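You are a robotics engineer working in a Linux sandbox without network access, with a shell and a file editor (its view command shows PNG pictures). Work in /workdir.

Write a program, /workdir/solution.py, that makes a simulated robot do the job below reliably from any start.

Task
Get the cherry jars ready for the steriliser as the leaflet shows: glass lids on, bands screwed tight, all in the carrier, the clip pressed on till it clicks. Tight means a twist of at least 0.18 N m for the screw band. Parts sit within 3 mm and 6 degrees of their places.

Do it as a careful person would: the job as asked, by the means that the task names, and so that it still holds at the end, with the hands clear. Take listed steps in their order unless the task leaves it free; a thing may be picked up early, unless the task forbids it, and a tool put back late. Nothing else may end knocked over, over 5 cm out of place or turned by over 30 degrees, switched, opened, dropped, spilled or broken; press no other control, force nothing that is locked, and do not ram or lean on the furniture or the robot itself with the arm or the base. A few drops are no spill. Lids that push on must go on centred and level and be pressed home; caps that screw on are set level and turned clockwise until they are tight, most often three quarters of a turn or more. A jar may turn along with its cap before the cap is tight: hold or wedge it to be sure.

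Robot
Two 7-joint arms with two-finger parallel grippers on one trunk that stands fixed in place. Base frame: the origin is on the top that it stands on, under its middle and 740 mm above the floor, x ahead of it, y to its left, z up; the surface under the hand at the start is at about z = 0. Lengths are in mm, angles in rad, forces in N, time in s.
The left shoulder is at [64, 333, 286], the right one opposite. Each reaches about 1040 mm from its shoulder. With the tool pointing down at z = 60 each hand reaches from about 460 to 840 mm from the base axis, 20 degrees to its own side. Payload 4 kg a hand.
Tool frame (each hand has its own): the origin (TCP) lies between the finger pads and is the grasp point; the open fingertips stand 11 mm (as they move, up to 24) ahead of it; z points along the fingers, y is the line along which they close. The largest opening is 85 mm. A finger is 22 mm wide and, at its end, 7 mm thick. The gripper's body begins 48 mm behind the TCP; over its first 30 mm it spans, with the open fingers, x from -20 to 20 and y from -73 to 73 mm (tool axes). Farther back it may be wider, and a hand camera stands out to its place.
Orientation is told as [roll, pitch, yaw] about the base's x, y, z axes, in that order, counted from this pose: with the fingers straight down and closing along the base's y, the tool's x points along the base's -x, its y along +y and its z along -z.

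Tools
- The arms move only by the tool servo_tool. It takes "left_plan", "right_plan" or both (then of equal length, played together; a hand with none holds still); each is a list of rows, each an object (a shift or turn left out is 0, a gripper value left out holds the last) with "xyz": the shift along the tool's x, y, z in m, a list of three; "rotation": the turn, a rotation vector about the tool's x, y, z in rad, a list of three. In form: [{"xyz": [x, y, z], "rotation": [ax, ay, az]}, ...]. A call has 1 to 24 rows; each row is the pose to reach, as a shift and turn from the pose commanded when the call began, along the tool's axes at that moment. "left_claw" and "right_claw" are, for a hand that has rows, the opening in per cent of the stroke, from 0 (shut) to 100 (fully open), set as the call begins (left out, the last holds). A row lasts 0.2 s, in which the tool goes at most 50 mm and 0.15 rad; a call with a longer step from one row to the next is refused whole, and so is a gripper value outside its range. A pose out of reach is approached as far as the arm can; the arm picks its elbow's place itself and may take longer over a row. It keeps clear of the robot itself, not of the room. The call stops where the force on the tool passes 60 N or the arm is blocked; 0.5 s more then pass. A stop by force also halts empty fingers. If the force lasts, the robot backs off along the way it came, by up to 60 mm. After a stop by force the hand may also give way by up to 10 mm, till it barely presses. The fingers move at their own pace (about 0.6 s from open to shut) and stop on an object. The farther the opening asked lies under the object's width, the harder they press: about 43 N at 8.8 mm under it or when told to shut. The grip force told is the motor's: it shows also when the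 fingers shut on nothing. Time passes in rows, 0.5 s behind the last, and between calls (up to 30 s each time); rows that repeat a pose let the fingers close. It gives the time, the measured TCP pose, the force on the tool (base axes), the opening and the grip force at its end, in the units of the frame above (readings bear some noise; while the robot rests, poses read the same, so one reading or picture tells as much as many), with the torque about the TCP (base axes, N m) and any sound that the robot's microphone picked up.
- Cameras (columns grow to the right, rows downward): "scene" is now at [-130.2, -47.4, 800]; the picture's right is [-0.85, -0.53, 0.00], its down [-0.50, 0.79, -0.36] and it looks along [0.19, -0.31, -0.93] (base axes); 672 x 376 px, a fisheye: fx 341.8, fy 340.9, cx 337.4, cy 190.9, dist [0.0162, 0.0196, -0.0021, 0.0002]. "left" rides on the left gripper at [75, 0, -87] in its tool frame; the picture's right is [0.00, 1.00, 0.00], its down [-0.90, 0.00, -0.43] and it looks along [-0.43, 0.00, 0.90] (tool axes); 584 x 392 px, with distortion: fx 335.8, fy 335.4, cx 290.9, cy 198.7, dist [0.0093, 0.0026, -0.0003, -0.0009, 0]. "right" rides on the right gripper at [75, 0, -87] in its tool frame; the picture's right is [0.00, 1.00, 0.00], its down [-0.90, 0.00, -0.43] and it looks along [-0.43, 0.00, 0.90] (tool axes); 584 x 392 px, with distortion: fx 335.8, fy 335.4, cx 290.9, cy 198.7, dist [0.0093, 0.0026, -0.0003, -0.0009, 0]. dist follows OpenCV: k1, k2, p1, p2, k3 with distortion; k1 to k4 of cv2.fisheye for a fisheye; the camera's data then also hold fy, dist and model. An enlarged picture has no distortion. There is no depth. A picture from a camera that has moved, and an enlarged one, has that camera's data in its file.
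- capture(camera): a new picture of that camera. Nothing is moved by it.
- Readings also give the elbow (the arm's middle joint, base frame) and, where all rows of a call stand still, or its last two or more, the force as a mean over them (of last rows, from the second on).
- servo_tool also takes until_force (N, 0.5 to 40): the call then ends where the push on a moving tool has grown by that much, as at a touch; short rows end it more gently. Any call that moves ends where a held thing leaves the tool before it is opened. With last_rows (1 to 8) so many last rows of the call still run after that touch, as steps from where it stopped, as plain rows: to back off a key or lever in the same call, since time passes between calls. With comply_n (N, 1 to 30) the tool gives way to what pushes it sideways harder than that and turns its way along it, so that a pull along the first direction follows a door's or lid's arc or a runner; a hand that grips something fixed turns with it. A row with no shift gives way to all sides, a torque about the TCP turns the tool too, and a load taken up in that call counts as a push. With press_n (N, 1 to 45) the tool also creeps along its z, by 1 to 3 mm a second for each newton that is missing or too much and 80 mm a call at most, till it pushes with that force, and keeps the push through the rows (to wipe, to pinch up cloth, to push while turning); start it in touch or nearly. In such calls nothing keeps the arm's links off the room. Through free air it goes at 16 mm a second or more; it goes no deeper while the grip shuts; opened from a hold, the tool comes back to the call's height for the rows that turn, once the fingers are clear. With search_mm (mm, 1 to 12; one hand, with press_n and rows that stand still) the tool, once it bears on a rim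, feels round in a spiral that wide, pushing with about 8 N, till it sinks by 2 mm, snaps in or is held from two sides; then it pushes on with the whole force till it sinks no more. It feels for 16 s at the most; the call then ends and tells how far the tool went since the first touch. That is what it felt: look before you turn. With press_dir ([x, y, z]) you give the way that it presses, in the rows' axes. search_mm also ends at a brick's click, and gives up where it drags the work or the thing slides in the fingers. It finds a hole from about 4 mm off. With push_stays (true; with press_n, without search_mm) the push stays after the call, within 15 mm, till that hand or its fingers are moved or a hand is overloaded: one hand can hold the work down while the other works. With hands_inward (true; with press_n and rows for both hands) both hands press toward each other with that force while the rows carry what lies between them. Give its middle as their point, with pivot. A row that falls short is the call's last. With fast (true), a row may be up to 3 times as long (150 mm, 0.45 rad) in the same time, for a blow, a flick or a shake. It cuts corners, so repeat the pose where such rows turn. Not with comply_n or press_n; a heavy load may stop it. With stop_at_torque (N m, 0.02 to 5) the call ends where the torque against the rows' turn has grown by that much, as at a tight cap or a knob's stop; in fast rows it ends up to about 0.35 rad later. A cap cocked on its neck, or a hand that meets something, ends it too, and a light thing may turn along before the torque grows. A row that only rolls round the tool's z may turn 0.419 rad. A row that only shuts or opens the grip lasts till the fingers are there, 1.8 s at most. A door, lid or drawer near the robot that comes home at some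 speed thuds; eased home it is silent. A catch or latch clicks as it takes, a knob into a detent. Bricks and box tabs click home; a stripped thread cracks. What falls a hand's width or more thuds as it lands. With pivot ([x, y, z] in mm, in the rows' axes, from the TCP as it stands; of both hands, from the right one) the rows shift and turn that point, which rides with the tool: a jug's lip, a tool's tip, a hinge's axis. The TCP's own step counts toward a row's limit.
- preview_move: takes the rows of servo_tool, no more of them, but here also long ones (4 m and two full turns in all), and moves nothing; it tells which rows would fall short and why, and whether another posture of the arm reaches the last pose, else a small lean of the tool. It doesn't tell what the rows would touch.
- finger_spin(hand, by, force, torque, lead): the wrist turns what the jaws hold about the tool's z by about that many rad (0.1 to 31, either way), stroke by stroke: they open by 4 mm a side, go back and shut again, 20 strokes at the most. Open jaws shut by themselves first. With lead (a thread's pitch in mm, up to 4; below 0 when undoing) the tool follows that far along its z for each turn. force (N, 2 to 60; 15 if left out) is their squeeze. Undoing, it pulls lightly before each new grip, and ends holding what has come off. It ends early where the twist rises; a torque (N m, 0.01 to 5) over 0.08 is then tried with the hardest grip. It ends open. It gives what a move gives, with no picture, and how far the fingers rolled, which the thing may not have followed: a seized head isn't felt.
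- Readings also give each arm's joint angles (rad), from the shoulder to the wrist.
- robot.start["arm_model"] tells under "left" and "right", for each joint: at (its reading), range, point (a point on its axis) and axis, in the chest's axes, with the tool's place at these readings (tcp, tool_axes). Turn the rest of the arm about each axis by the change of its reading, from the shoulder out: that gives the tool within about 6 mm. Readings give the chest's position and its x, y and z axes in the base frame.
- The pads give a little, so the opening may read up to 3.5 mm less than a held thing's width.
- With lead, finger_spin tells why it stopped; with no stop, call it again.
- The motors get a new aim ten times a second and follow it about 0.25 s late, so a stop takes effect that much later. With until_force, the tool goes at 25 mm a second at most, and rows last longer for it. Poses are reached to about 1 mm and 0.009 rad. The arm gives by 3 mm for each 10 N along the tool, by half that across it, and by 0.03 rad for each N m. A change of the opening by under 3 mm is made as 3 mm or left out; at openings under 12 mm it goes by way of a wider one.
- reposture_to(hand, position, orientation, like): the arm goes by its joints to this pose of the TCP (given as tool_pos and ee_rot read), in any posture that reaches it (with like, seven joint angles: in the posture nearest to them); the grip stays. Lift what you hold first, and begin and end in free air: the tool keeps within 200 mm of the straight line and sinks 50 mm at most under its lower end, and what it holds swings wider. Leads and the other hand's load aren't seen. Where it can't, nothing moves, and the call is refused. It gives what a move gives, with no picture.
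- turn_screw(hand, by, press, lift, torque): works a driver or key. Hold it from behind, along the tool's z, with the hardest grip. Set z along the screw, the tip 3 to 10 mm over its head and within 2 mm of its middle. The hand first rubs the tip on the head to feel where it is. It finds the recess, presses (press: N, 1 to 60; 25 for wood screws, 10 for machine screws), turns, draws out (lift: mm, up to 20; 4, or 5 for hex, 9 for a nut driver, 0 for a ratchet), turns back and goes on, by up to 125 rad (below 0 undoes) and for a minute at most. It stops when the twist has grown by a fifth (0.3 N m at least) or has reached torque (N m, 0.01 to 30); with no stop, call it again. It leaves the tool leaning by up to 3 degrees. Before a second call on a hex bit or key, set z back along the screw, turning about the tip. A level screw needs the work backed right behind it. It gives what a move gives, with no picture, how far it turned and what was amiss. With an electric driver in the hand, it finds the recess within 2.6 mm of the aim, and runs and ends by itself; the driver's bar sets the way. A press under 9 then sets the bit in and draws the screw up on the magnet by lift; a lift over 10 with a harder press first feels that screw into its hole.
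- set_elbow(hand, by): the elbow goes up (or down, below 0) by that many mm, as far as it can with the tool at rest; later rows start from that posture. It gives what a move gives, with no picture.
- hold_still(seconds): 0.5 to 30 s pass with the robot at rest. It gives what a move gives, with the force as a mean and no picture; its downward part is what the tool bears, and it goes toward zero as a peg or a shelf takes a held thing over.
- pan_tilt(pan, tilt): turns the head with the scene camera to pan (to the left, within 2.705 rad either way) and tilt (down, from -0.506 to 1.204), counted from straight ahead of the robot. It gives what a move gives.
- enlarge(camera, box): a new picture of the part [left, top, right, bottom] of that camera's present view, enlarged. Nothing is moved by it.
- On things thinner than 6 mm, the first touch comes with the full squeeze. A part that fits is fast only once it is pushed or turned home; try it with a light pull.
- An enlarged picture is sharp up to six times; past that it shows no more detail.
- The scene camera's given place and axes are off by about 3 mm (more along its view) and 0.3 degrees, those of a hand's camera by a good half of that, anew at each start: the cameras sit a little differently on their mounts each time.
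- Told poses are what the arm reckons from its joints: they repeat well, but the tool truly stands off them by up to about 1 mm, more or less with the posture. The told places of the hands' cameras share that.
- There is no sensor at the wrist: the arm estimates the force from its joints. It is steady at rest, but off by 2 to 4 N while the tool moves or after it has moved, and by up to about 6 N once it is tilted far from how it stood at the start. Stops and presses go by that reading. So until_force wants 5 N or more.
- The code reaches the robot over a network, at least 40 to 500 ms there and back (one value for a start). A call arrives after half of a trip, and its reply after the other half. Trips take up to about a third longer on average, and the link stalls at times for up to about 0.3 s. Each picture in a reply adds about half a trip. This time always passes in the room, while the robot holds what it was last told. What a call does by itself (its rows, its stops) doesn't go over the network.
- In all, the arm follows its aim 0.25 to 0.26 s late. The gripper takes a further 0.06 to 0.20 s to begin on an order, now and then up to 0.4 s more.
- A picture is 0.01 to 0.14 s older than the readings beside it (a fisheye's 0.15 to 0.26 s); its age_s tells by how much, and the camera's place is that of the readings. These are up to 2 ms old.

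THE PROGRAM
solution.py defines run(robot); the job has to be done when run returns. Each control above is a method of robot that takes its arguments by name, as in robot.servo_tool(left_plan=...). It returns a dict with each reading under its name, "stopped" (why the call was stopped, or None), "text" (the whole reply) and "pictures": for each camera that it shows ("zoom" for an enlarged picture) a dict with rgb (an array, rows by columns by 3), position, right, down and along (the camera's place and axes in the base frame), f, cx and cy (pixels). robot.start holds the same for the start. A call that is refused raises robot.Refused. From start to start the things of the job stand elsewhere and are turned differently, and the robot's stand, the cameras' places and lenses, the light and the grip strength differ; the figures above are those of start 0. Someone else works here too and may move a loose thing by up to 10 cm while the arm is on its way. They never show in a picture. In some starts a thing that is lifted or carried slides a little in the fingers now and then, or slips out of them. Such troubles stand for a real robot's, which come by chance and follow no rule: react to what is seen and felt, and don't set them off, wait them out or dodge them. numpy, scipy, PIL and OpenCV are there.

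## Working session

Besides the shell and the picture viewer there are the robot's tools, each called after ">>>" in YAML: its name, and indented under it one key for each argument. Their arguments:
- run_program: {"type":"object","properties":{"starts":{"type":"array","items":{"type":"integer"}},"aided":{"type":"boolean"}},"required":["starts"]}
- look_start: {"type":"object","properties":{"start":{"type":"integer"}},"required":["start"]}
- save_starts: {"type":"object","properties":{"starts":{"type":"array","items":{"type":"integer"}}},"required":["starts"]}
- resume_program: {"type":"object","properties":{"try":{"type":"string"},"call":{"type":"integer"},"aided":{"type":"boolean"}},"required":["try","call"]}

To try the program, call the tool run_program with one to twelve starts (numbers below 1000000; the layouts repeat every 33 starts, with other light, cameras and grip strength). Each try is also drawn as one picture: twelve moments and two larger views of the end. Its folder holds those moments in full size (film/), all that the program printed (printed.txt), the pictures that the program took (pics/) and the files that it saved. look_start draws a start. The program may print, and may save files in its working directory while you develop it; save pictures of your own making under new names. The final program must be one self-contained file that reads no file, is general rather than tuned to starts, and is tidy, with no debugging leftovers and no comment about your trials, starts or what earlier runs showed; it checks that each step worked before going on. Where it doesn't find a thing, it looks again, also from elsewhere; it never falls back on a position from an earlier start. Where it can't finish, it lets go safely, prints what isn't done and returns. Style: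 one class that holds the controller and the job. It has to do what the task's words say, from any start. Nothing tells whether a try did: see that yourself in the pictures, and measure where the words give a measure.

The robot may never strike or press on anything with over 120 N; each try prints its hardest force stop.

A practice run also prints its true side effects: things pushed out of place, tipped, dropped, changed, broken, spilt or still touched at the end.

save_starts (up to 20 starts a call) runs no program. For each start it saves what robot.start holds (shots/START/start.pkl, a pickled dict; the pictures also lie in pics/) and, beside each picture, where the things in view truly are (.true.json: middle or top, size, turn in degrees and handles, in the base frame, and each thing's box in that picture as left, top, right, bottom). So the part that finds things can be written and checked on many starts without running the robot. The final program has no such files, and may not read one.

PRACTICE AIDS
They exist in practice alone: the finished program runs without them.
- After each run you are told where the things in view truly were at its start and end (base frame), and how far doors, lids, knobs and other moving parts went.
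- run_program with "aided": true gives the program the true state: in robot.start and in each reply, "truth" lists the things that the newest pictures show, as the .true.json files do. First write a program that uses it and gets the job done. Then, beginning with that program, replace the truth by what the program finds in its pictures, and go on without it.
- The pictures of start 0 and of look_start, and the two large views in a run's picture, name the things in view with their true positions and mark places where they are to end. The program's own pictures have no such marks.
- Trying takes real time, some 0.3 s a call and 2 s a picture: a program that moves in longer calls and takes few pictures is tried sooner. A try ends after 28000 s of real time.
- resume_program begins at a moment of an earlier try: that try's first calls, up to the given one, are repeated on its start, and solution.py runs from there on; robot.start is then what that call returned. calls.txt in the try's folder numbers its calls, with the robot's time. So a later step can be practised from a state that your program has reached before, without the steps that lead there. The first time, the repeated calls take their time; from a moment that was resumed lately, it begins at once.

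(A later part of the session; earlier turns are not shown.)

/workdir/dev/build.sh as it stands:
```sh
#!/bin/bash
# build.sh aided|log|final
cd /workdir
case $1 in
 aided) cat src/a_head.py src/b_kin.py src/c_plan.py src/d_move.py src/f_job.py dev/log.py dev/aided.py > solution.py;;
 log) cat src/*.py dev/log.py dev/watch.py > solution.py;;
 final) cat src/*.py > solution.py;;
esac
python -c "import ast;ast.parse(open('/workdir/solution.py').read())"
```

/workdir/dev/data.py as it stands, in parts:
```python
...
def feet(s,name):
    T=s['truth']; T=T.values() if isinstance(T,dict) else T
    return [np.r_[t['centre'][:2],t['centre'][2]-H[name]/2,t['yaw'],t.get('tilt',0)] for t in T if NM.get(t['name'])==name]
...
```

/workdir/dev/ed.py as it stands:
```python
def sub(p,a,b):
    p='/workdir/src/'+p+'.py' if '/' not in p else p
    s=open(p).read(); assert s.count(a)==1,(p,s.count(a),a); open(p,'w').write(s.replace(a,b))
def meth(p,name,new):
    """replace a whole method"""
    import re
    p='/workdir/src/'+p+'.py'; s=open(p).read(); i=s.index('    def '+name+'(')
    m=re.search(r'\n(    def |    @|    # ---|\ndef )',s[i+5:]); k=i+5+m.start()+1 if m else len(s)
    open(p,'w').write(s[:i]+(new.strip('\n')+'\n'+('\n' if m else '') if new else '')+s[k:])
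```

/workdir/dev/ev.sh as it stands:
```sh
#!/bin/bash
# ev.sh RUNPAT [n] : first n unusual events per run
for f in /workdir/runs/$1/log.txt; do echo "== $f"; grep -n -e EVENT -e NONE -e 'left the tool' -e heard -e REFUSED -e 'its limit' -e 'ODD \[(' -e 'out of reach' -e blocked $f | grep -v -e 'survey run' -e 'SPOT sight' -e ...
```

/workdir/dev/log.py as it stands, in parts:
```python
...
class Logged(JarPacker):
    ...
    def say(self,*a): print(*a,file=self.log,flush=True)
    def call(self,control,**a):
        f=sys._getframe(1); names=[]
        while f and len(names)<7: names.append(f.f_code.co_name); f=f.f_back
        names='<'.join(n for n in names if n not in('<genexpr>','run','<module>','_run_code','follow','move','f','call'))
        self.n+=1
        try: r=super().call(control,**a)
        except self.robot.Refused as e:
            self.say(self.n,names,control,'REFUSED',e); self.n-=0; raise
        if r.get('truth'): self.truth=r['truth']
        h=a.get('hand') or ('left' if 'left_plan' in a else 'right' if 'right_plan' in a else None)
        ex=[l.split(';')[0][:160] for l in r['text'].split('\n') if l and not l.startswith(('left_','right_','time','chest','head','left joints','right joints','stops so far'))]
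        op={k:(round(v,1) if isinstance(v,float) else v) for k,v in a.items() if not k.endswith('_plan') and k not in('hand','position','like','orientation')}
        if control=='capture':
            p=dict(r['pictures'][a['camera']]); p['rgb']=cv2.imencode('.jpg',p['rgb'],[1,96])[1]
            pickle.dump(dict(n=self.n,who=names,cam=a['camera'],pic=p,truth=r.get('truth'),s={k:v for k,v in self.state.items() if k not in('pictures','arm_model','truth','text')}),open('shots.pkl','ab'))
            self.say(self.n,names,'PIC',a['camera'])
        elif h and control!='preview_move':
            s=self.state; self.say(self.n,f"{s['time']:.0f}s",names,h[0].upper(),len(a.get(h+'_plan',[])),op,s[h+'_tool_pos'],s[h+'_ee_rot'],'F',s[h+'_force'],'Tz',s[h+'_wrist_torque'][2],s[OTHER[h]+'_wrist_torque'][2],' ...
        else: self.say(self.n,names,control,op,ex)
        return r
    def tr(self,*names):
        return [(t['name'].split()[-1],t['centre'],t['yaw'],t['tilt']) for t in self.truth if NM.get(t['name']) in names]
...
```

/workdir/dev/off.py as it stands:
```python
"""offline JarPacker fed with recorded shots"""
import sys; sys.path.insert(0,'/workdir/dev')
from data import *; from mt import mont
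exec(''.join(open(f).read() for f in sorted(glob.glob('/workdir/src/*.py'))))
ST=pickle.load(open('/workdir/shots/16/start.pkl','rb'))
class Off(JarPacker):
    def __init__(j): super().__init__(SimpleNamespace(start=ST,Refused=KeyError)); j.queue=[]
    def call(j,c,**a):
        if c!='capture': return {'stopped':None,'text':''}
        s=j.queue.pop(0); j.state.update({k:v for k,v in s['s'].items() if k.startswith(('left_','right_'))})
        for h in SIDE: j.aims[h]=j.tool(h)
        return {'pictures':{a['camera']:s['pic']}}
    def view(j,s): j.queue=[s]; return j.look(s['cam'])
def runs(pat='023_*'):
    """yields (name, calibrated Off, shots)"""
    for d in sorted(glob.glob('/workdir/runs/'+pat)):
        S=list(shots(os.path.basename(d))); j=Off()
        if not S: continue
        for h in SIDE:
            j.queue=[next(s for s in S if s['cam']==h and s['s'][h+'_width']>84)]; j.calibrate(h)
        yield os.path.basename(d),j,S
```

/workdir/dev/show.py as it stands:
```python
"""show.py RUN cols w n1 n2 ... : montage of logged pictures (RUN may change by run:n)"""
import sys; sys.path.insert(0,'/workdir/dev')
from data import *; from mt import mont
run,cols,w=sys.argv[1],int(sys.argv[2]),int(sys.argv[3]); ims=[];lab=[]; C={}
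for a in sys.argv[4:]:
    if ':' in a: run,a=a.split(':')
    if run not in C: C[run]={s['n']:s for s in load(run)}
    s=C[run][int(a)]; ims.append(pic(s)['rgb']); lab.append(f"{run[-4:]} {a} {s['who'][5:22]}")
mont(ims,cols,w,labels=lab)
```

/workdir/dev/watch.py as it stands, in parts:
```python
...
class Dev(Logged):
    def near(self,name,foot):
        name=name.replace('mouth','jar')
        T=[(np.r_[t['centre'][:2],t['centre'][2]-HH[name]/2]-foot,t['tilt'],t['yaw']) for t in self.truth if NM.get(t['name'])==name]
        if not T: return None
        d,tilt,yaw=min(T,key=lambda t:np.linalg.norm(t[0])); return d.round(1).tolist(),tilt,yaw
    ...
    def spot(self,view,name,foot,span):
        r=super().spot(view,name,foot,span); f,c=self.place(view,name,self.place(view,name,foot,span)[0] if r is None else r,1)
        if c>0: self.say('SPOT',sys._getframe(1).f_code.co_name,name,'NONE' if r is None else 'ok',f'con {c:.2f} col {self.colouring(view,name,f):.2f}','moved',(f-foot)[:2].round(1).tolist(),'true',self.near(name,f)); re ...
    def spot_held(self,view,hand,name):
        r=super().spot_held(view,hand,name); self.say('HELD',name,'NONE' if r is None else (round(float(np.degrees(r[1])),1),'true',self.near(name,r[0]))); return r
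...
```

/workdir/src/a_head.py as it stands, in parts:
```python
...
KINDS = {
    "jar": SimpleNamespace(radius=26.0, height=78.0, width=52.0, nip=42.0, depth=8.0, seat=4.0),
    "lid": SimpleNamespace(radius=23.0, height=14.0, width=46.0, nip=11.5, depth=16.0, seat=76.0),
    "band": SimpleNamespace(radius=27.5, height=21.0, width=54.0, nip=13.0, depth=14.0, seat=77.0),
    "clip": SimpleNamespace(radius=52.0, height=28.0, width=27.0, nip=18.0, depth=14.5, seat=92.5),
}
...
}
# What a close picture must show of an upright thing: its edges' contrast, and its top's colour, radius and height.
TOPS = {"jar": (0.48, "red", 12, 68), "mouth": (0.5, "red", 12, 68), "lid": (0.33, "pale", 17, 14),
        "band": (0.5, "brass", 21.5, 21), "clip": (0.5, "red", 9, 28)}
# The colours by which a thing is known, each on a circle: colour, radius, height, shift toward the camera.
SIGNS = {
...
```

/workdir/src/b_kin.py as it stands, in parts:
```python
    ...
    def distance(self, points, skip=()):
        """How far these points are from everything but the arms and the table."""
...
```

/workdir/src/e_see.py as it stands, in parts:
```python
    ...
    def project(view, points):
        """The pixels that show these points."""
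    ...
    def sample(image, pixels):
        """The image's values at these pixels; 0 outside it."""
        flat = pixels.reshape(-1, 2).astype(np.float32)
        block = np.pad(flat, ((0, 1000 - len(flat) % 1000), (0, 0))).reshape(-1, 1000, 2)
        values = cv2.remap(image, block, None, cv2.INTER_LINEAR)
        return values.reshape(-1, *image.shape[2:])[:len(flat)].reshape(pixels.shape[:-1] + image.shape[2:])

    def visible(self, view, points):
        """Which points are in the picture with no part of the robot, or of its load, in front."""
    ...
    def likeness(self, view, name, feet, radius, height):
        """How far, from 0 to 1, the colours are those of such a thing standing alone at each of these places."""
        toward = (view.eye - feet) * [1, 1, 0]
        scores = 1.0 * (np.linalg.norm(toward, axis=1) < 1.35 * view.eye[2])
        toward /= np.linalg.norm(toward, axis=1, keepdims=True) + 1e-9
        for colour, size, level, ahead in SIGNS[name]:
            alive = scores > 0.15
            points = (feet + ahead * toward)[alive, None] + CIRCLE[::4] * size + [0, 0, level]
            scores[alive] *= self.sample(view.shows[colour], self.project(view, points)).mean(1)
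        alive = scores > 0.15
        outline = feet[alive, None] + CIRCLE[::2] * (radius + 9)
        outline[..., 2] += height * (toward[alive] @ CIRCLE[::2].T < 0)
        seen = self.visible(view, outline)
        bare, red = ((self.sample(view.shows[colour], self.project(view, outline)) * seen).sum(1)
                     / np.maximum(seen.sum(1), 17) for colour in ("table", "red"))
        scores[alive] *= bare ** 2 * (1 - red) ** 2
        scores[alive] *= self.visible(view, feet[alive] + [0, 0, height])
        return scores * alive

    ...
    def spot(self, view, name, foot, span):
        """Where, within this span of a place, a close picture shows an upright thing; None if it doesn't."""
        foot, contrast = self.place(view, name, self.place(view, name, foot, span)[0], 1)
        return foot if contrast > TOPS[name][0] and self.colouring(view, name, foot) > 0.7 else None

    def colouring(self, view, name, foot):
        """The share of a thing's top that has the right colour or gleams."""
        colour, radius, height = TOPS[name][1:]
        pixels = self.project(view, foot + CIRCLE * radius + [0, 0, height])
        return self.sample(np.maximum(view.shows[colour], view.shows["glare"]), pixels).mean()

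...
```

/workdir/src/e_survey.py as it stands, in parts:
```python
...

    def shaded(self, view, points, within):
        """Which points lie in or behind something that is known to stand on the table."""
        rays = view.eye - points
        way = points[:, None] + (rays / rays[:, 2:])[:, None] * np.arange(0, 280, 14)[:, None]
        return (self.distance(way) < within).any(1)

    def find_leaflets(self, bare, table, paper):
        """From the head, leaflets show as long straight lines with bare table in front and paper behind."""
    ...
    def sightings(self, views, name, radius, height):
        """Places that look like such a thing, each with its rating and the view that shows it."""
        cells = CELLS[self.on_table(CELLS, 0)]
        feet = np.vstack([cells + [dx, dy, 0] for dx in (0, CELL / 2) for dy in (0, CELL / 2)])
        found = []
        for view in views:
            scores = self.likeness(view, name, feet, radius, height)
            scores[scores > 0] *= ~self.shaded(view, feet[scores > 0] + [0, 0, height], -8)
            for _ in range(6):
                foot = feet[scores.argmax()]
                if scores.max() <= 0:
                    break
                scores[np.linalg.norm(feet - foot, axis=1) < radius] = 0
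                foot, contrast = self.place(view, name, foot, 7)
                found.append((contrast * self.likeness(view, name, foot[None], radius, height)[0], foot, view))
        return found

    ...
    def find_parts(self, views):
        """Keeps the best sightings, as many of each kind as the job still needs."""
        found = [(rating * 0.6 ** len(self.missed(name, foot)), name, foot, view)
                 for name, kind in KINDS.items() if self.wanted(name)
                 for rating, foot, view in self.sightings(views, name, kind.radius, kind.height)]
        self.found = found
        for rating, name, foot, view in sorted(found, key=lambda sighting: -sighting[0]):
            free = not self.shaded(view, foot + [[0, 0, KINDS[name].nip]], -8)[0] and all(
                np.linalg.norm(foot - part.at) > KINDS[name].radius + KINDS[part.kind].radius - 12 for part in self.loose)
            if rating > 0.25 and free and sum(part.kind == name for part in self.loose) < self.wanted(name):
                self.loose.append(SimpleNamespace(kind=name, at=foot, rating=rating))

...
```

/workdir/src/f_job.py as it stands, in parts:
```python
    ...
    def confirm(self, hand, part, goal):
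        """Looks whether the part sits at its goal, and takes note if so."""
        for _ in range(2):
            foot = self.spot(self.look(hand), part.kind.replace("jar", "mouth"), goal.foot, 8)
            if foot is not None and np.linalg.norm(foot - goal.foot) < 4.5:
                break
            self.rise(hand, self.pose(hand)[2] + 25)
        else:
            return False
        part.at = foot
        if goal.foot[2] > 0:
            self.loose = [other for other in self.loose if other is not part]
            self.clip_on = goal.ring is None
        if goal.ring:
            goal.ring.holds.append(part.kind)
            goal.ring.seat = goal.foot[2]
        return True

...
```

View /workdir/dev/t.jpg

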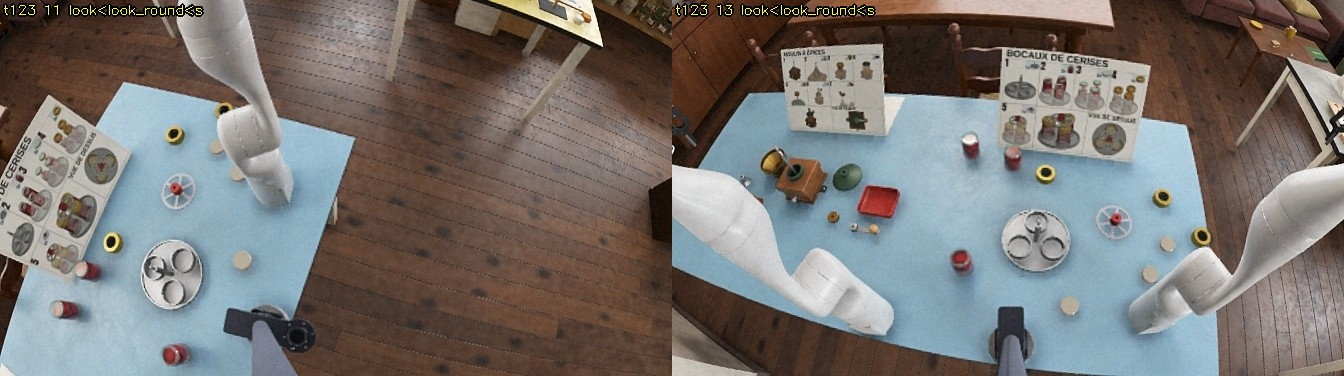

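```bash
cd /workdir && cat dev/evalsurvey.py; cat > /tmp/p.py <<'E'
import sys; sys.path.insert(0,'/workdir/dev')
from ed import *
sub('e_see','''        seen = self.visible(view, outline)
        bare, red = ((self.sample(view.shows[colour], self.project(view, outline)) * seen).sum(1)
                     / np.maximum(seen.sum(1), 17) for colour in ("table", "red"))
        scores[alive] *= bare ** 2 * (1 - red) ** 2
        scores[alive] *= self.visible(view, feet[alive] + [0, 0, height])
''','''        seen, known = self.visible(view, outline), self.shaded(view, outline, 0)
        bare, red = (self.sample(view.shows[colour], self.project(view, outline)) for colour in ("table", "red"))
        bare, red = (np.array([np.maximum(bare, 0.9 * known), red * ~known]) * seen).sum(2) / np.maximum(seen.sum(1), 17)
        scores[alive] *= bare ** 2 * (1 - red) ** 2
''')
sub('e_see','''        alive = scores > 0.15
        outline =''','''        alive = scores > 0.15
        alive[alive] = self.visible(view, feet[alive] + [0, 0, height]) & (self.distance(feet[alive]) > -5)
        outline =''')
meth('e_survey','shaded','''
    def shaded(self, view, points, within):
        """Which points are in line of sight with something that is known to stand on the table."""
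        rays = view.eye - points
        way = view.eye + (rays / rays[..., 2:])[..., None, :] * (np.arange(0, 280, 14) - view.eye[2])[:, None]
        return (self.distance(way) < within).any(-1)
''')
sub('e_survey','''            scores[scores > 0] *= ~self.shaded(view, feet[scores > 0] + [0, 0, height], -8)
''','')
sub('e_survey','''            free = not self.shaded(view, foot + [[0, 0, KINDS[name].nip]], -8)[0] and all(
                np.linalg.norm(foot - part.at) > KINDS[name].radius + KINDS[part.kind].radius - 12 for part in self.loose)
''','''            free = self.distance(foot + (view.eye - foot) * np.linspace(0, 0.3, 20)[:, None] + [0, 0, KINDS[name].nip]).min() > -8 and all(
                np.linalg.norm(foot - part.at) > KINDS[name].radius + KINDS[part.kind].radius - 12 for part in self.loose)
''')
E
cp -r src /tmp/src_old; (OMP_NUM_THREADS=1 python dev/evalsurvey.py '026*' > /tmp/old26.txt & OMP_NUM_THREADS=1 python dev/evalsurvey.py '024*' > /tmp/old24.txt; wait); python /tmp/p.py;  (OMP_NUM_THREADS=1 python dev/evalsurvey.py '026*' > /tmp/new26.txt & OMP_NUM_THREADS=1 python dev/evalsurvey.py '024*' > /tmp/new24.txt; wait); cut -c1-220 /tmp/new2[46].txt; echo; cut -c1-220 /tmp/old26.txt | head -4
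```

```text
import sys,time; sys.path.insert(0,'/workdir/dev')
from off import *
np.set_printoptions(suppress=True,linewidth=200)
ims=[];lab=[]
for name,j,S in runs(sys.argv[1]):
    st=int(name.split('start')[1]); T={'truth':things(st%33)}
    S=[s for s in S if 'survey' in s['who'] and 'calib' not in s['who']][:5]; V=[j.view(s) for s in S]; t0=time.time(); j.read_table(V)
    out=[]
    for p in j.loose:
        F=feet(T,p.kind); e=min(np.hypot(*(f[:2]-p.at[:2])) for f in F) if F else 999
        out.append(f'{p.kind[0]}{p.rating:.2f}/{e:.0f}')
    fp=max([(round(float(r),2),n) for r,n,f,_ in j.found if all(p.kind!=n or np.linalg.norm(p.at-f)>20 for p in j.loose)],default=None)
    c=feet(T,'carrier')[0]; ce=np.hypot(*(c[:2]-j.carrier[:2])); ae=np.degrees(j.wrap(3*(j.carrier[2]-np.radians(c[3]+90)))/3)
    L=[t for t in T['truth'] if t['name']=='jar leaflet'][0]; f=np.radians(L['yaw']+90); d=np.array([np.cos(f),np.sin(f)]); m=np.array(L['centre'][:2])-96.5*d
    le=[(int((l[:2]-m)@d),int((l[:2]-m)@[-d[1],d[0]]),int(np.degrees(j.wrap(l[2]-f))),int(l[3])) for l in map(np.array,j.leaflets)]
    print(st,len(j.loose),'min',min(out,key=lambda o:o[1:5]),'maxerr',max(out,key=lambda o:int(o.split('/')[1])),'next',fp,f'car {ce:.0f} {ae:.0f}',le,'tab',np.round(j.table[1]),int(np.degrees(j.wrap(2*(np.radians(j.table[2]+90*(j.table[1][0]>j.table[1][1]))-f))/2)),'cl',len(j.clutter),f'{time.time()-t0:.0f}s',flush=True)
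    x,y=np.meshgrid(np.arange(900,-450,-4.),np.arange(1100,-900,-4.),indexing='ij'); P=np.stack([x,y,0*x],-1); top=np.zeros(x.shape+(3,),np.uint8)
    for v in(V[2],V[4],V[3]):
        c=j.sample(v.rgb,j.project(v,P)); ok=c.sum(-1)>0; top[ok]=c[ok]
    px=lambda p:(int((1100-p[1])/4),int((900-p[0])/4))
    for c in j.clutter: cv2.circle(top,px(c),int(c[2]/4),(255,int(255-c[3]),0),1)
    for p in j.loose: cv2.circle(top,px(p.at),int(KINDS[p.kind].radius/4+2),(0,200,0),1)
    for l in j.leaflets: w=np.array([-np.sin(l[2]),np.cos(l[2])])*l[3]; cv2.line(top,px(l[:2]+w),px(l[:2]-w),(255,0,255),2)
    cv2.polylines(top,[np.array([px(p) for p in cv2.boxPoints(j.table)])],True,(0,0,255)); ims.append(top); lab.append(st)
mont(ims,3,labels=lab)
100 10 min l0.40/2 maxerr b0.79/6 next (0.38, 'lid') car 7 0 [(6, 805, 1, 230), (7, 5, -1, 220)] tab [1757.  831.] 0 cl 31 8s
101 10 min l0.55/5 maxerr b0.79/6 next (0.4, 'lid') car 9 -1 [(28, 804, -2, 230), (2, 0, 0, 215)] tab [1854.  831.] -2 cl 39 8s
102 10 min l0.46/8 maxerr l0.46/8 next (0.19, 'lid') car 2 -0 [(4, -1, 0, 220), (-2, 772, -3, 205)] tab [ 825. 1669.] 1 cl 38 7s
103 10 min l0.46/4 maxerr b0.81/8 next (0.4, 'lid') car 6 -1 [(-6, 805, 0, 230), (-2, 3, 0, 215)] tab [ 830. 1757.] 0 cl 29 7s
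104 10 min l0.47/6 maxerr l0.47/204 next (0.36, 'lid') car 7 0 [(-1, 837, 2, 230), (14, -16, -1, 200)] tab [ 822. 1748.] 0 cl 28 8s
105 10 min c0.42/5 maxerr l0.54/10 next (0.38, 'lid') car 4 -1 [(12, 824, 0, 230), (3, -4, 0, 225)] tab [ 829. 1630.] 0 cl 26 9s
106 10 min l0.44/8 maxerr l0.51/9 next (0.41, 'jar') car 8 -2 [(29, 794, 0, 225), (5, 0, 0, 220)] tab [ 834. 1712.] -1 cl 26 7s
107 10 min l0.51/5 maxerr c0.52/6 next (0.35, 'lid') car 3 -0 [(6, -3, 0, 215), (13, 775, -1, 195)] tab [ 817. 1604.] 0 cl 37 8s
108 10 min l0.40/2 maxerr j0.56/4 next (0.23, 'jar') car 1 -0 [(1, 785, 0, 230), (1, 5, 0, 220)] tab [1731.  821.] 0 cl 27 9s
109 10 min l0.51/6 maxerr l0.53/7 next (0.37, 'lid') car 1 -1 [(5, 806, 0, 230), (5, 0, 0, 215)] tab [ 820. 1560.] 0 cl 28 7s
99 10 min j0.37/12 maxerr j0.37/12 next (0.36, 'jar') car 2 1 [(0, 796, 0, 230), (10, -11, 1, 230)] tab [ 831. 1861.] 0 cl 44 9s
116 10 min l0.39/4 maxerr j0.59/6 next (0.36, 'lid') car 3 -0 [(-7, 802, 0, 225), (0, 4, 1, 215)] tab [1796.  821.] 0 cl 33 9s
117 10 min l0.44/2 maxerr b0.77/9 next (0.47, 'jar') car 3 -1 [(22, 822, 0, 245), (7, -5, 0, 225)] tab [ 829. 1714.] 0 cl 31 8s
118 10 min l0.45/10 maxerr c0.55/12 next (0.36, 'lid') car 9 -1 [(41, 804, 0, 230), (6, -7, 0, 225)] tab [ 833. 1750.] 0 cl 35 8s
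119 10 min j0.37/4 maxerr j0.58/6 next (0.36, 'lid') car 6 0 [(68, 756, 2, 245), (8, -1, -2, 220)] tab [ 832. 1678.] 0 cl 30 9s
120 10 min l0.44/3 maxerr l0.46/7 next (0.38, 'lid') car 7 0 [(-3, 823, 1, 245), (0, -1, 1, 220)] tab [ 819. 1607.] 0 cl 31 7s
121 10 min c0.36/2 maxerr j0.45/11 next (0.38, 'lid') car 4 1 [(11, 767, 2, 210), (13, -9, 7, 220)] tab [ 817. 1547.] 0 cl 39 7s
122 10 min c0.39/5 maxerr l0.49/6 next (0.32, 'lid') car 6 0 [(90, 761, -2, 225), (3, 0, -2, 220)] tab [1630.  800.] -1 cl 30 8s
123 10 min l0.49/3 maxerr b0.73/8 next (0.47, 'lid') car 3 1 [(10, 805, 0, 230), (8, 0, 0, 215)] tab [1830.  830.] 0 cl 29 9s
124 10 min l0.46/4 maxerr b0.82/5 next (0.37, 'lid') car 3 1 [(2, -1, 1, 220), (20, 757, -2, 200)] tab [ 817. 1704.] -1 cl 40 8s
125 10 min c0.32/4 maxerr l0.44/8 next (0.32, 'lid') car 5 1 [(1, 3, -1, 220), (4, 780, 1, 205)] tab [ 826. 1567.] 0 cl 35 8s
126 10 min c0.49/4 maxerr l0.52/267 next (0.4, 'lid') car 3 -0 [(-9, 816, 1, 225), (4, -3, 0, 210)] tab [ 828. 1846.] 0 cl 39 9s
127 10 min j0.51/13 maxerr j0.51/13 next (0.35, 'lid') car 5 0 [(-38, 788, 2, 220), (-2, 1, -1, 215)] tab [1821.  826.] 2 cl 28 9s

116 10 min l0.39/4 maxerr j0.59/6 next (0.35, 'jar') car 3 -0 [(-7, 802, 0, 225), (0, 4, 1, 215)] tab [1796.  821.] 0 cl 33 5s
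117 10 min l0.44/2 maxerr b0.77/9 next (0.47, 'jar') car 3 -1 [(22, 822, 0, 245), (7, -5, 0, 225)] tab [ 829. 1714.] 0 cl 31 5s
118 10 min l0.45/10 maxerr c0.55/12 next (0.3, 'band') car 9 -1 [(41, 804, 0, 230), (6, -7, 0, 225)] tab [ 833. 1750.] 0 cl 35 4s
119 10 min j0.33/3 maxerr j0.37/4 next (0.22, 'lid') car 6 0 [(68, 756, 2, 245), (8, -1, -2, 220)] tab [ 832. 1678.] 0 cl 30 5s
```

```bash
cd /workdir && cp /tmp/src_old/e_s*.py src/ && cat > /tmp/p.py <<'E'
import sys; sys.path.insert(0,'/workdir/dev')
from ed import *
sub('e_see','''        seen = self.visible(view, outline)
        bare, red = ((self.sample(view.shows[colour], self.project(view, outline)) * seen).sum(1)
                     / np.maximum(seen.sum(1), 17) for colour in ("table", "red"))
''','''        seen, backed = self.visible(view, outline), outline[..., 2] > 40
        rays = outline[backed] - view.eye
        backed[backed] = self.shaded(view, view.eye - rays / rays[:, 2:] * view.eye[2], 0)
        bare, red = (self.sample(view.shows[colour], self.project(view, outline)) for colour in ("table", "red"))
        bare, red = ([np.maximum(bare, 0.9 * backed), red * ~backed] * seen[None]).sum(2) / seen.sum(1).clip(17)
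''')
E
python /tmp/p.py;  (OMP_NUM_THREADS=1 python dev/evalsurvey.py '026*' > /tmp/new26.txt & OMP_NUM_THREADS=1 python dev/evalsurvey.py '024*' > /tmp/new24.txt; wait); cut -c1-58 /tmp/new2[46].txt
```

```text
100 10 min l0.40/2 maxerr b0.79/6 next (0.28, 'jar') car 6
101 10 min l0.55/5 maxerr b0.79/6 next (0.18, 'lid') car 7
102 10 min l0.46/8 maxerr l0.46/8 next (0.18, 'lid') car 2
103 10 min l0.46/4 maxerr b0.81/8 next (0.32, 'jar') car 6
104 10 min l0.47/6 maxerr l0.47/204 next (0.21, 'lid') car
105 10 min c0.42/5 maxerr l0.54/10 next (0.16, 'band') car
106 10 min l0.44/8 maxerr l0.51/9 next (0.41, 'jar') car 8
107 10 min c0.41/3 maxerr l0.51/5 next (0.16, 'lid') car 3
108 10 min l0.40/2 maxerr j0.56/4 next (0.23, 'jar') car 1
109 10 min l0.51/6 maxerr l0.53/7 next (0.29, 'band') car 
99 10 min j0.37/12 maxerr j0.37/12 next (0.36, 'jar') car 
116 10 min l0.39/4 maxerr j0.59/6 next (0.35, 'jar') car 3
117 10 min l0.44/2 maxerr b0.77/9 next (0.47, 'jar') car 2
118 10 min l0.45/10 maxerr c0.55/12 next (0.3, 'band') car
119 10 min j0.37/4 maxerr j0.58/6 next (0.22, 'lid') car 6
120 10 min l0.44/3 maxerr l0.46/7 next (0.2, 'jar') car 7 
121 10 min c0.36/2 maxerr j0.45/11 next (0.25, 'band') car
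122 10 min c0.39/5 maxerr l0.49/6 next (0.25, 'lid') car 6
123 10 min l0.49/3 maxerr b0.73/8 next (0.33, 'jar') car 3
124 10 min l0.46/4 maxerr b0.82/5 next (0.26, 'jar') car 3
125 10 min c0.32/4 maxerr l0.44/8 next (0.17, 'lid') car 5
126 10 min c0.49/4 maxerr l0.52/267 next (0.2, 'band') car
127 10 min j0.51/13 maxerr j0.51/13 next (0.27, 'band') ca
```

```bash
cd /workdir && cat > dev/stats.py <<'E'
import re,glob,sys,collections,ast
import numpy as np
D=collections.defaultdict(list)
for f in sorted(sum((glob.glob(f'/workdir/runs/{p}/log.txt') for p in sys.argv[1:]),[])):
    n=0
    for l in open(f):
        if l[0].isdigit(): n=l.split()[0]
        tag=f.split('/')[-2].replace('_start','/')+':'+str(n)
        m=re.match(r'SPOT (\S+) (\S+) (\S+) con (\S+) col (\S+) moved .* true (.*)',l)
        if m and m[6]!='None':
            t=ast.literal_eval(m[6]); D[m[1],m[2],m[3]].append((np.hypot(*t[0][:2]),float(m[4]),tag))
        m=re.match(r"HELD (\S+) \((\S+), 'true', (.*)\)",l)
        if m and m[3]!='None': t=ast.literal_eval(m[3]); D['held',m[1],'ok'].append((np.hypot(*t[0][:2]),t[0][2],tag))
        m=re.match(r"CARRIER \(.*'true', (.*)\)",l)
        if m and m[1]!='None': t=ast.literal_eval(m[1]); D['carrier','','ok'].append((np.hypot(*t[0][:2]),0,tag))
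for k,v in sorted(D.items()):
    e=np.array([x[0] for x in v]); c=np.array([x[1] for x in v])
    print(*k,len(v),'err med/90/max',np.quantile(e,[.5,.9,1]).round(1),'con',np.quantile(c,[0,.5,1]).round(2),[(round(float(x[0]),1),x[2]) for x in sorted(v)[-3:]])
E
python dev/stats.py '026*' | grep -v 'sight.*NONE'
```

```text
carrier  ok 54 err med/90/max [ 1.2  4.9 10.2] con [0. 0. 0.] [(6.5, '026/120:15'), (8.4, '026/118:14'), (10.2, '026/127:1021')]
confirm band ok 34 err med/90/max [0.7 1.4 1.7] con [0.62 0.67 0.76] [(1.5, '026/124:203'), (1.6, '026/119:146'), (1.7, '026/124:171')]
confirm clip ok 6 err med/90/max [0.8 1.6 1.7] con [0.6  0.62 0.66] [(0.8, '026/124:864'), (1.4, '026/116:1350'), (1.7, '026/121:921')]
confirm lid ok 34 err med/90/max [1.1 2.4 4.4] con [0.48 0.66 0.73] [(3.4, '026/122:116'), (4.0, '026/125:95'), (4.4, '026/119:101')]
confirm mouth ok 37 err med/90/max [0.8 1.3 1.6] con [0.63 0.69 0.76] [(1.4, '026/119:49'), (1.5, '026/126:97'), (1.6, '026/117:31')]
find_top band ok 108 err med/90/max [0.9 1.5 2.2] con [0.61 0.67 0.73] [(2.1, '026/124:581'), (2.1, '026/124:258'), (2.2, '026/124:711')]
find_top lid ok 33 err med/90/max [1.  2.  2.9] con [0.47 0.62 0.73] [(2.3, '026/121:137'), (2.8, '026/120:130'), (2.9, '026/125:135')]
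find_top mouth NONE 1 err med/90/max [1.8 1.8 1.8] con [0.66 0.66 0.66] [(1.8, '026/118:252')]
find_top mouth ok 33 err med/90/max [0.6 1.3 1.8] con [0.63 0.72 0.78] [(1.4, '026/127:109'), (1.4, '026/126:169'), (1.8, '026/118:297')]
held band ok 34 err med/90/max [0.9 1.5 1.7] con [-2.2 -0.7  1.1] [(1.6, '026/127:181'), (1.6, '026/125:135'), (1.7, '026/125:150')]
held clip ok 6 err med/90/max [0.5 0.7 0.8] con [-1.  -0.4  0.4] [(0.5, '026/125:1498'), (0.6, '026/124:859'), (0.8, '026/121:916')]
held jar ok 37 err med/90/max [0.7 1.6 1.9] con [-1.7 -0.6  0.4] [(1.7, '026/116:80'), (1.7, '026/125:25'), (1.9, '026/122:58')]
held lid ok 35 err med/90/max [0.9 1.7 2.2] con [-1.5  0.3  4.8] [(1.8, '026/118:297'), (1.9, '026/121:77'), (2.2, '026/127:109')]
press_clip clip ok 6 err med/90/max [0.8 1.6 1.9] con [0.6  0.64 0.66] [(0.9, '026/125:1505'), (1.4, '026/116:1352'), (1.9, '026/121:923')]
sight band ok 64 err med/90/max [1.  1.6 2.5] con [0.67 0.74 0.81] [(2.1, '026/118:246'), (2.1, '026/119:54'), (2.5, '026/126:21')]
sight clip ok 18 err med/90/max [0.9 1.4 2.5] con [0.63 0.68 0.76] [(1.4, '026/121:910'), (1.6, '026/121:71'), (2.5, '026/119:90')]
sight jar ok 42 err med/90/max [0.7 1.4 2. ] con [0.56 0.67 0.73] [(1.4, '026/116:20'), (1.5, '026/118:19'), (2.0, '026/119:38')]
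sight lid ok 59 err med/90/max [0.7 2.  3.1] con [0.45 0.59 0.71] [(2.7, '026/119:90'), (3.1, '026/118:190'), (3.1, '026/118:246')]
tighten band ok 54 err med/90/max [1.1 1.6 2.1] con [0.61 0.68 0.72] [(1.9, '026/125:1373'), (1.9, '026/119:670'), (2.1, '026/124:849')]
```

```bash
cd /workdir && grep -A3 '^252 ' runs/026_start118/log.txt | cut -c1-200; bash dev/ev.sh 026_start118 14 170; python dev/show.py 026_start118 3 500 252 025_start100:83 101
```

```text
252 call<look<aim<put<fetch PIC left
HELD lid (0.0, 'true', ([-0.3, 0.2, -0.2], 0, -23.0))
SPOT find_top mouth NONE con 0.66 col 0.66 moved [0.5, -1.0] true ([0.5, 1.7, 0.0], 0, -164.0)
253 540s call<put<fetch L 1 {} [97.7, 136.9, 193.8] [0.0, -0.332, 0.859] F [0.4, 0.2, -0.5] Tz -0.05 0.02 w 45.6 
== /workdir/runs/026_start118/log.txt
116:EVENT fail sight jar 
142:EVENT fail sight jar 
285:EVENT fail take lid 
345:SPOT find_top mouth NONE con 0.66 col 0.66 moved [0.5, -1.0] true ([0.5, 1.7, 0.0], 0, -164.0)
350:EVENT fail put lid 
744:EVENT fail tighten [('jar', [190.0, 157.0, 43.0], -69.0, 0), ('jar', [109.0, 149.0, 43.0], 4.0, 0), ('jar', [145.0, 225.0, 43.0], -103.0, 0), ('band', [109.0, 149.0, 
808:EVENT fail tighten [('jar', [190.0, 157.0, 43.0], -69.0, 0), ('jar', [109.0, 149.0, 43.0], 4.0, 0), ('jar', [145.0, 225.0, 43.0], -103.0, 0), ('band', [109.0, 149.0, 
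873:EVENT fail tighten [('jar', [190.0, 157.0, 43.0], -69.0, 0), ('jar', [109.0, 149.0, 43.0], 4.0, 0), ('jar', [145.0, 225.0, 43.0], -103.0, 0), ('band', [109.0, 149.0, 
937:EVENT fail tighten [('jar', [190.0, 157.0, 43.0], -68.0, 0), ('jar', [109.0, 149.0, 43.0], 4.0, 0), ('jar', [145.0, 225.0, 43.0], -103.0, 0), ('band', [109.0, 149.0, 
```

View /workdir/dev/t.jpg

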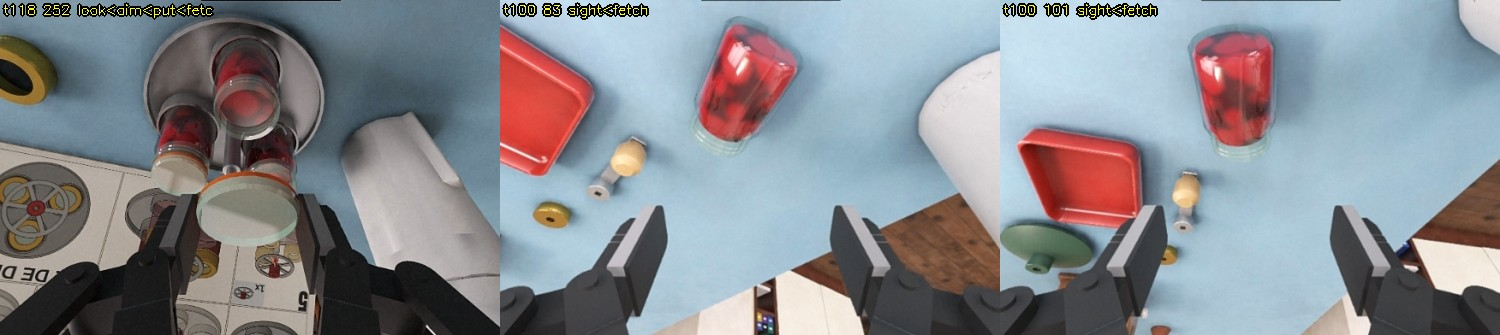

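```bash
cd /workdir && cat > /tmp/s.py <<'E'
import re,glob,sys,collections,ast
import numpy as np
D=collections.defaultdict(list)
for f in sorted(glob.glob('/workdir/runs/02[56]*/log.txt')):
    for l in open(f):
        m=re.match(r'SPOT (\S+) (\S+) (\S+) con (\S+) col (\S+) moved .* true (.*)',l)
        if m:
            t=ast.literal_eval(m[6]); good=t is not None and np.hypot(*t[0][:2])<6 and t[1]<5
            D[m[2],good].append((float(m[4]),float(m[5])))
for k,v in sorted(D.items()):
    if k[1]: print(k,len(v),'low con',sorted(v)[:4],'low col',sorted(v,key=lambda x:x[1])[:5])
    else: print(k,len(v),sorted([x for x in v if x[1]>.4])[-10:])
E
python /tmp/s.py
```

```text
('band', False) 3 []
('band', True) 328 low con [(0.0, 0.0), (0.0, 0.0), (0.0, 0.0), (0.0, 0.0)] low col [(0.0, 0.0), (0.0, 0.0), (0.0, 0.0), (0.0, 0.0), (0.0, 0.0)]
('clip', np.False_) 2 []
('clip', True) 63 low con [(0.0, 0.0), (0.0, 0.0), (0.0, 0.0), (0.0, 0.0)] low col [(0.61, 0.0), (0.0, 0.0), (0.64, 0.0), (0.0, 0.0), (0.59, 0.0)]
('jar', np.False_) 12 [(0.33, 0.81), (0.37, 0.86), (0.39, 0.69), (0.41, 0.99), (0.42, 0.78), (0.42, 0.84), (0.46, 0.68), (0.46, 0.72)]
('jar', True) 71 low con [(0.0, 0.0), (0.0, 0.0), (0.0, 0.0), (0.44, 0.08)] low col [(0.0, 0.0), (0.0, 0.0), (0.0, 0.0), (0.62, 0.0), (0.56, 0.0)]
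('lid', np.False_) 10 [(0.46, 0.42), (0.54, 0.62), (0.54, 0.64), (0.57, 0.52), (0.57, 0.6), (0.58, 0.52)]
('lid', True) 158 low con [(0.0, 0.0), (0.0, 0.0), (0.0, 0.0), (0.0, 0.0)] low col [(0.0, 0.0), (0.0, 0.0), (0.0, 0.0), (0.0, 0.0), (0.0, 0.0)]
('mouth', True) 85 low con [(0.61, 0.99), (0.63, 1.0), (0.63, 1.0), (0.63, 1.0)] low col [(0.66, 0.66), (0.7, 0.84), (0.61, 0.99), (0.68, 0.99), (0.7, 0.99)]
```

```bash
cd /workdir && cat > /tmp/p.py <<'E'
import sys; sys.path.insert(0,'/workdir/dev')
from ed import *
sub('a_head','''# What a close picture must show of an upright thing: its edges' contrast, and its top's colour, radius and height.
TOPS = {"jar": (0.48, "red", 12, 68), "mouth": (0.5, "red", 12, 68), "lid": (0.33, "pale", 17, 14),
        "band": (0.5, "brass", 21.5, 21), "clip": (0.5, "red", 9, 28)}
''','''# What a close picture must show of an upright thing: the contrast of its edges,
# and the share of a colour on a circle of that radius at that height.
TOPS = {"jar": (0.48, 0.55, "red", 12, 68), "mouth": (0.5, 0.35, "red", 12, 68), "lid": (0.33, 0.7, "pale", 17, 14),
        "band": (0.5, 0.7, "brass", 21.5, 21), "clip": (0.5, 0.55, "red", 9, 28)}
''')
sub('e_see','self.colouring(view, name, foot) > 0.7','self.colouring(view, name, foot) > TOPS[name][1]')
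sub('e_see','TOPS[name][1:]','TOPS[name][2:]')
sub('f_job','np.linalg.norm(foot - goal.foot) < 4.5','np.linalg.norm(foot - goal.foot) < 6')
sub('/workdir/dev/log.py',"'w',s[h+'_width'],ex or '')","'w',s[h+'_width'],'q3',s[h+'_joint angles'][2],ex or '')")
sub('/workdir/dev/watch.py',"""        return r
    all={}""","""        for t in r.get('truth') or []:
            if 'leaflet' in t['name'] or 'carrier' in t['name']:
                o=self.was.setdefault(t['name'],t['centre'])
                if np.linalg.norm(np.subtract(o,t['centre']))>1.5: self.say('EVENT moved',t['name'],o,t['centre']); self.was[t['name']]=t['centre']
        return r
    all={}; was={}""")
sub('/workdir/dev/watch.py',"'true',self.near(name,f)); return r","'true',self.near(name,f))\n        return r")
E
python /tmp/p.py; bash dev/build.sh log
```

```text
Traceback (most recent call last):
  File "/tmp/p.py", line 11, in <module>
    sub('e_see','self.colouring(view, name, foot) > 0.7','self.colouring(view, name, foot) > TOPS[name][1]')
    ~~~^^^^^^^^^^^^^^^^^^^^^^^^^^^^^^^^^^^^^^^^^^^^^^^^^^^^^^^^^^^^^^^^^^^^^^^^^^^^^^^^^^^^^^^^^^^^^^^^^^^^^
  File "/workdir/dev/ed.py", line 3, in sub
    s=open(p).read(); assert s.count(a)==1,(p,s.count(a),a); open(p,'w').write(s.replace(a,b))
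                             ^^^^^^^^^^^^^
AssertionError: ('/workdir/src/e_see.py', 0, 'self.colouring(view, name, foot) > 0.7')
```

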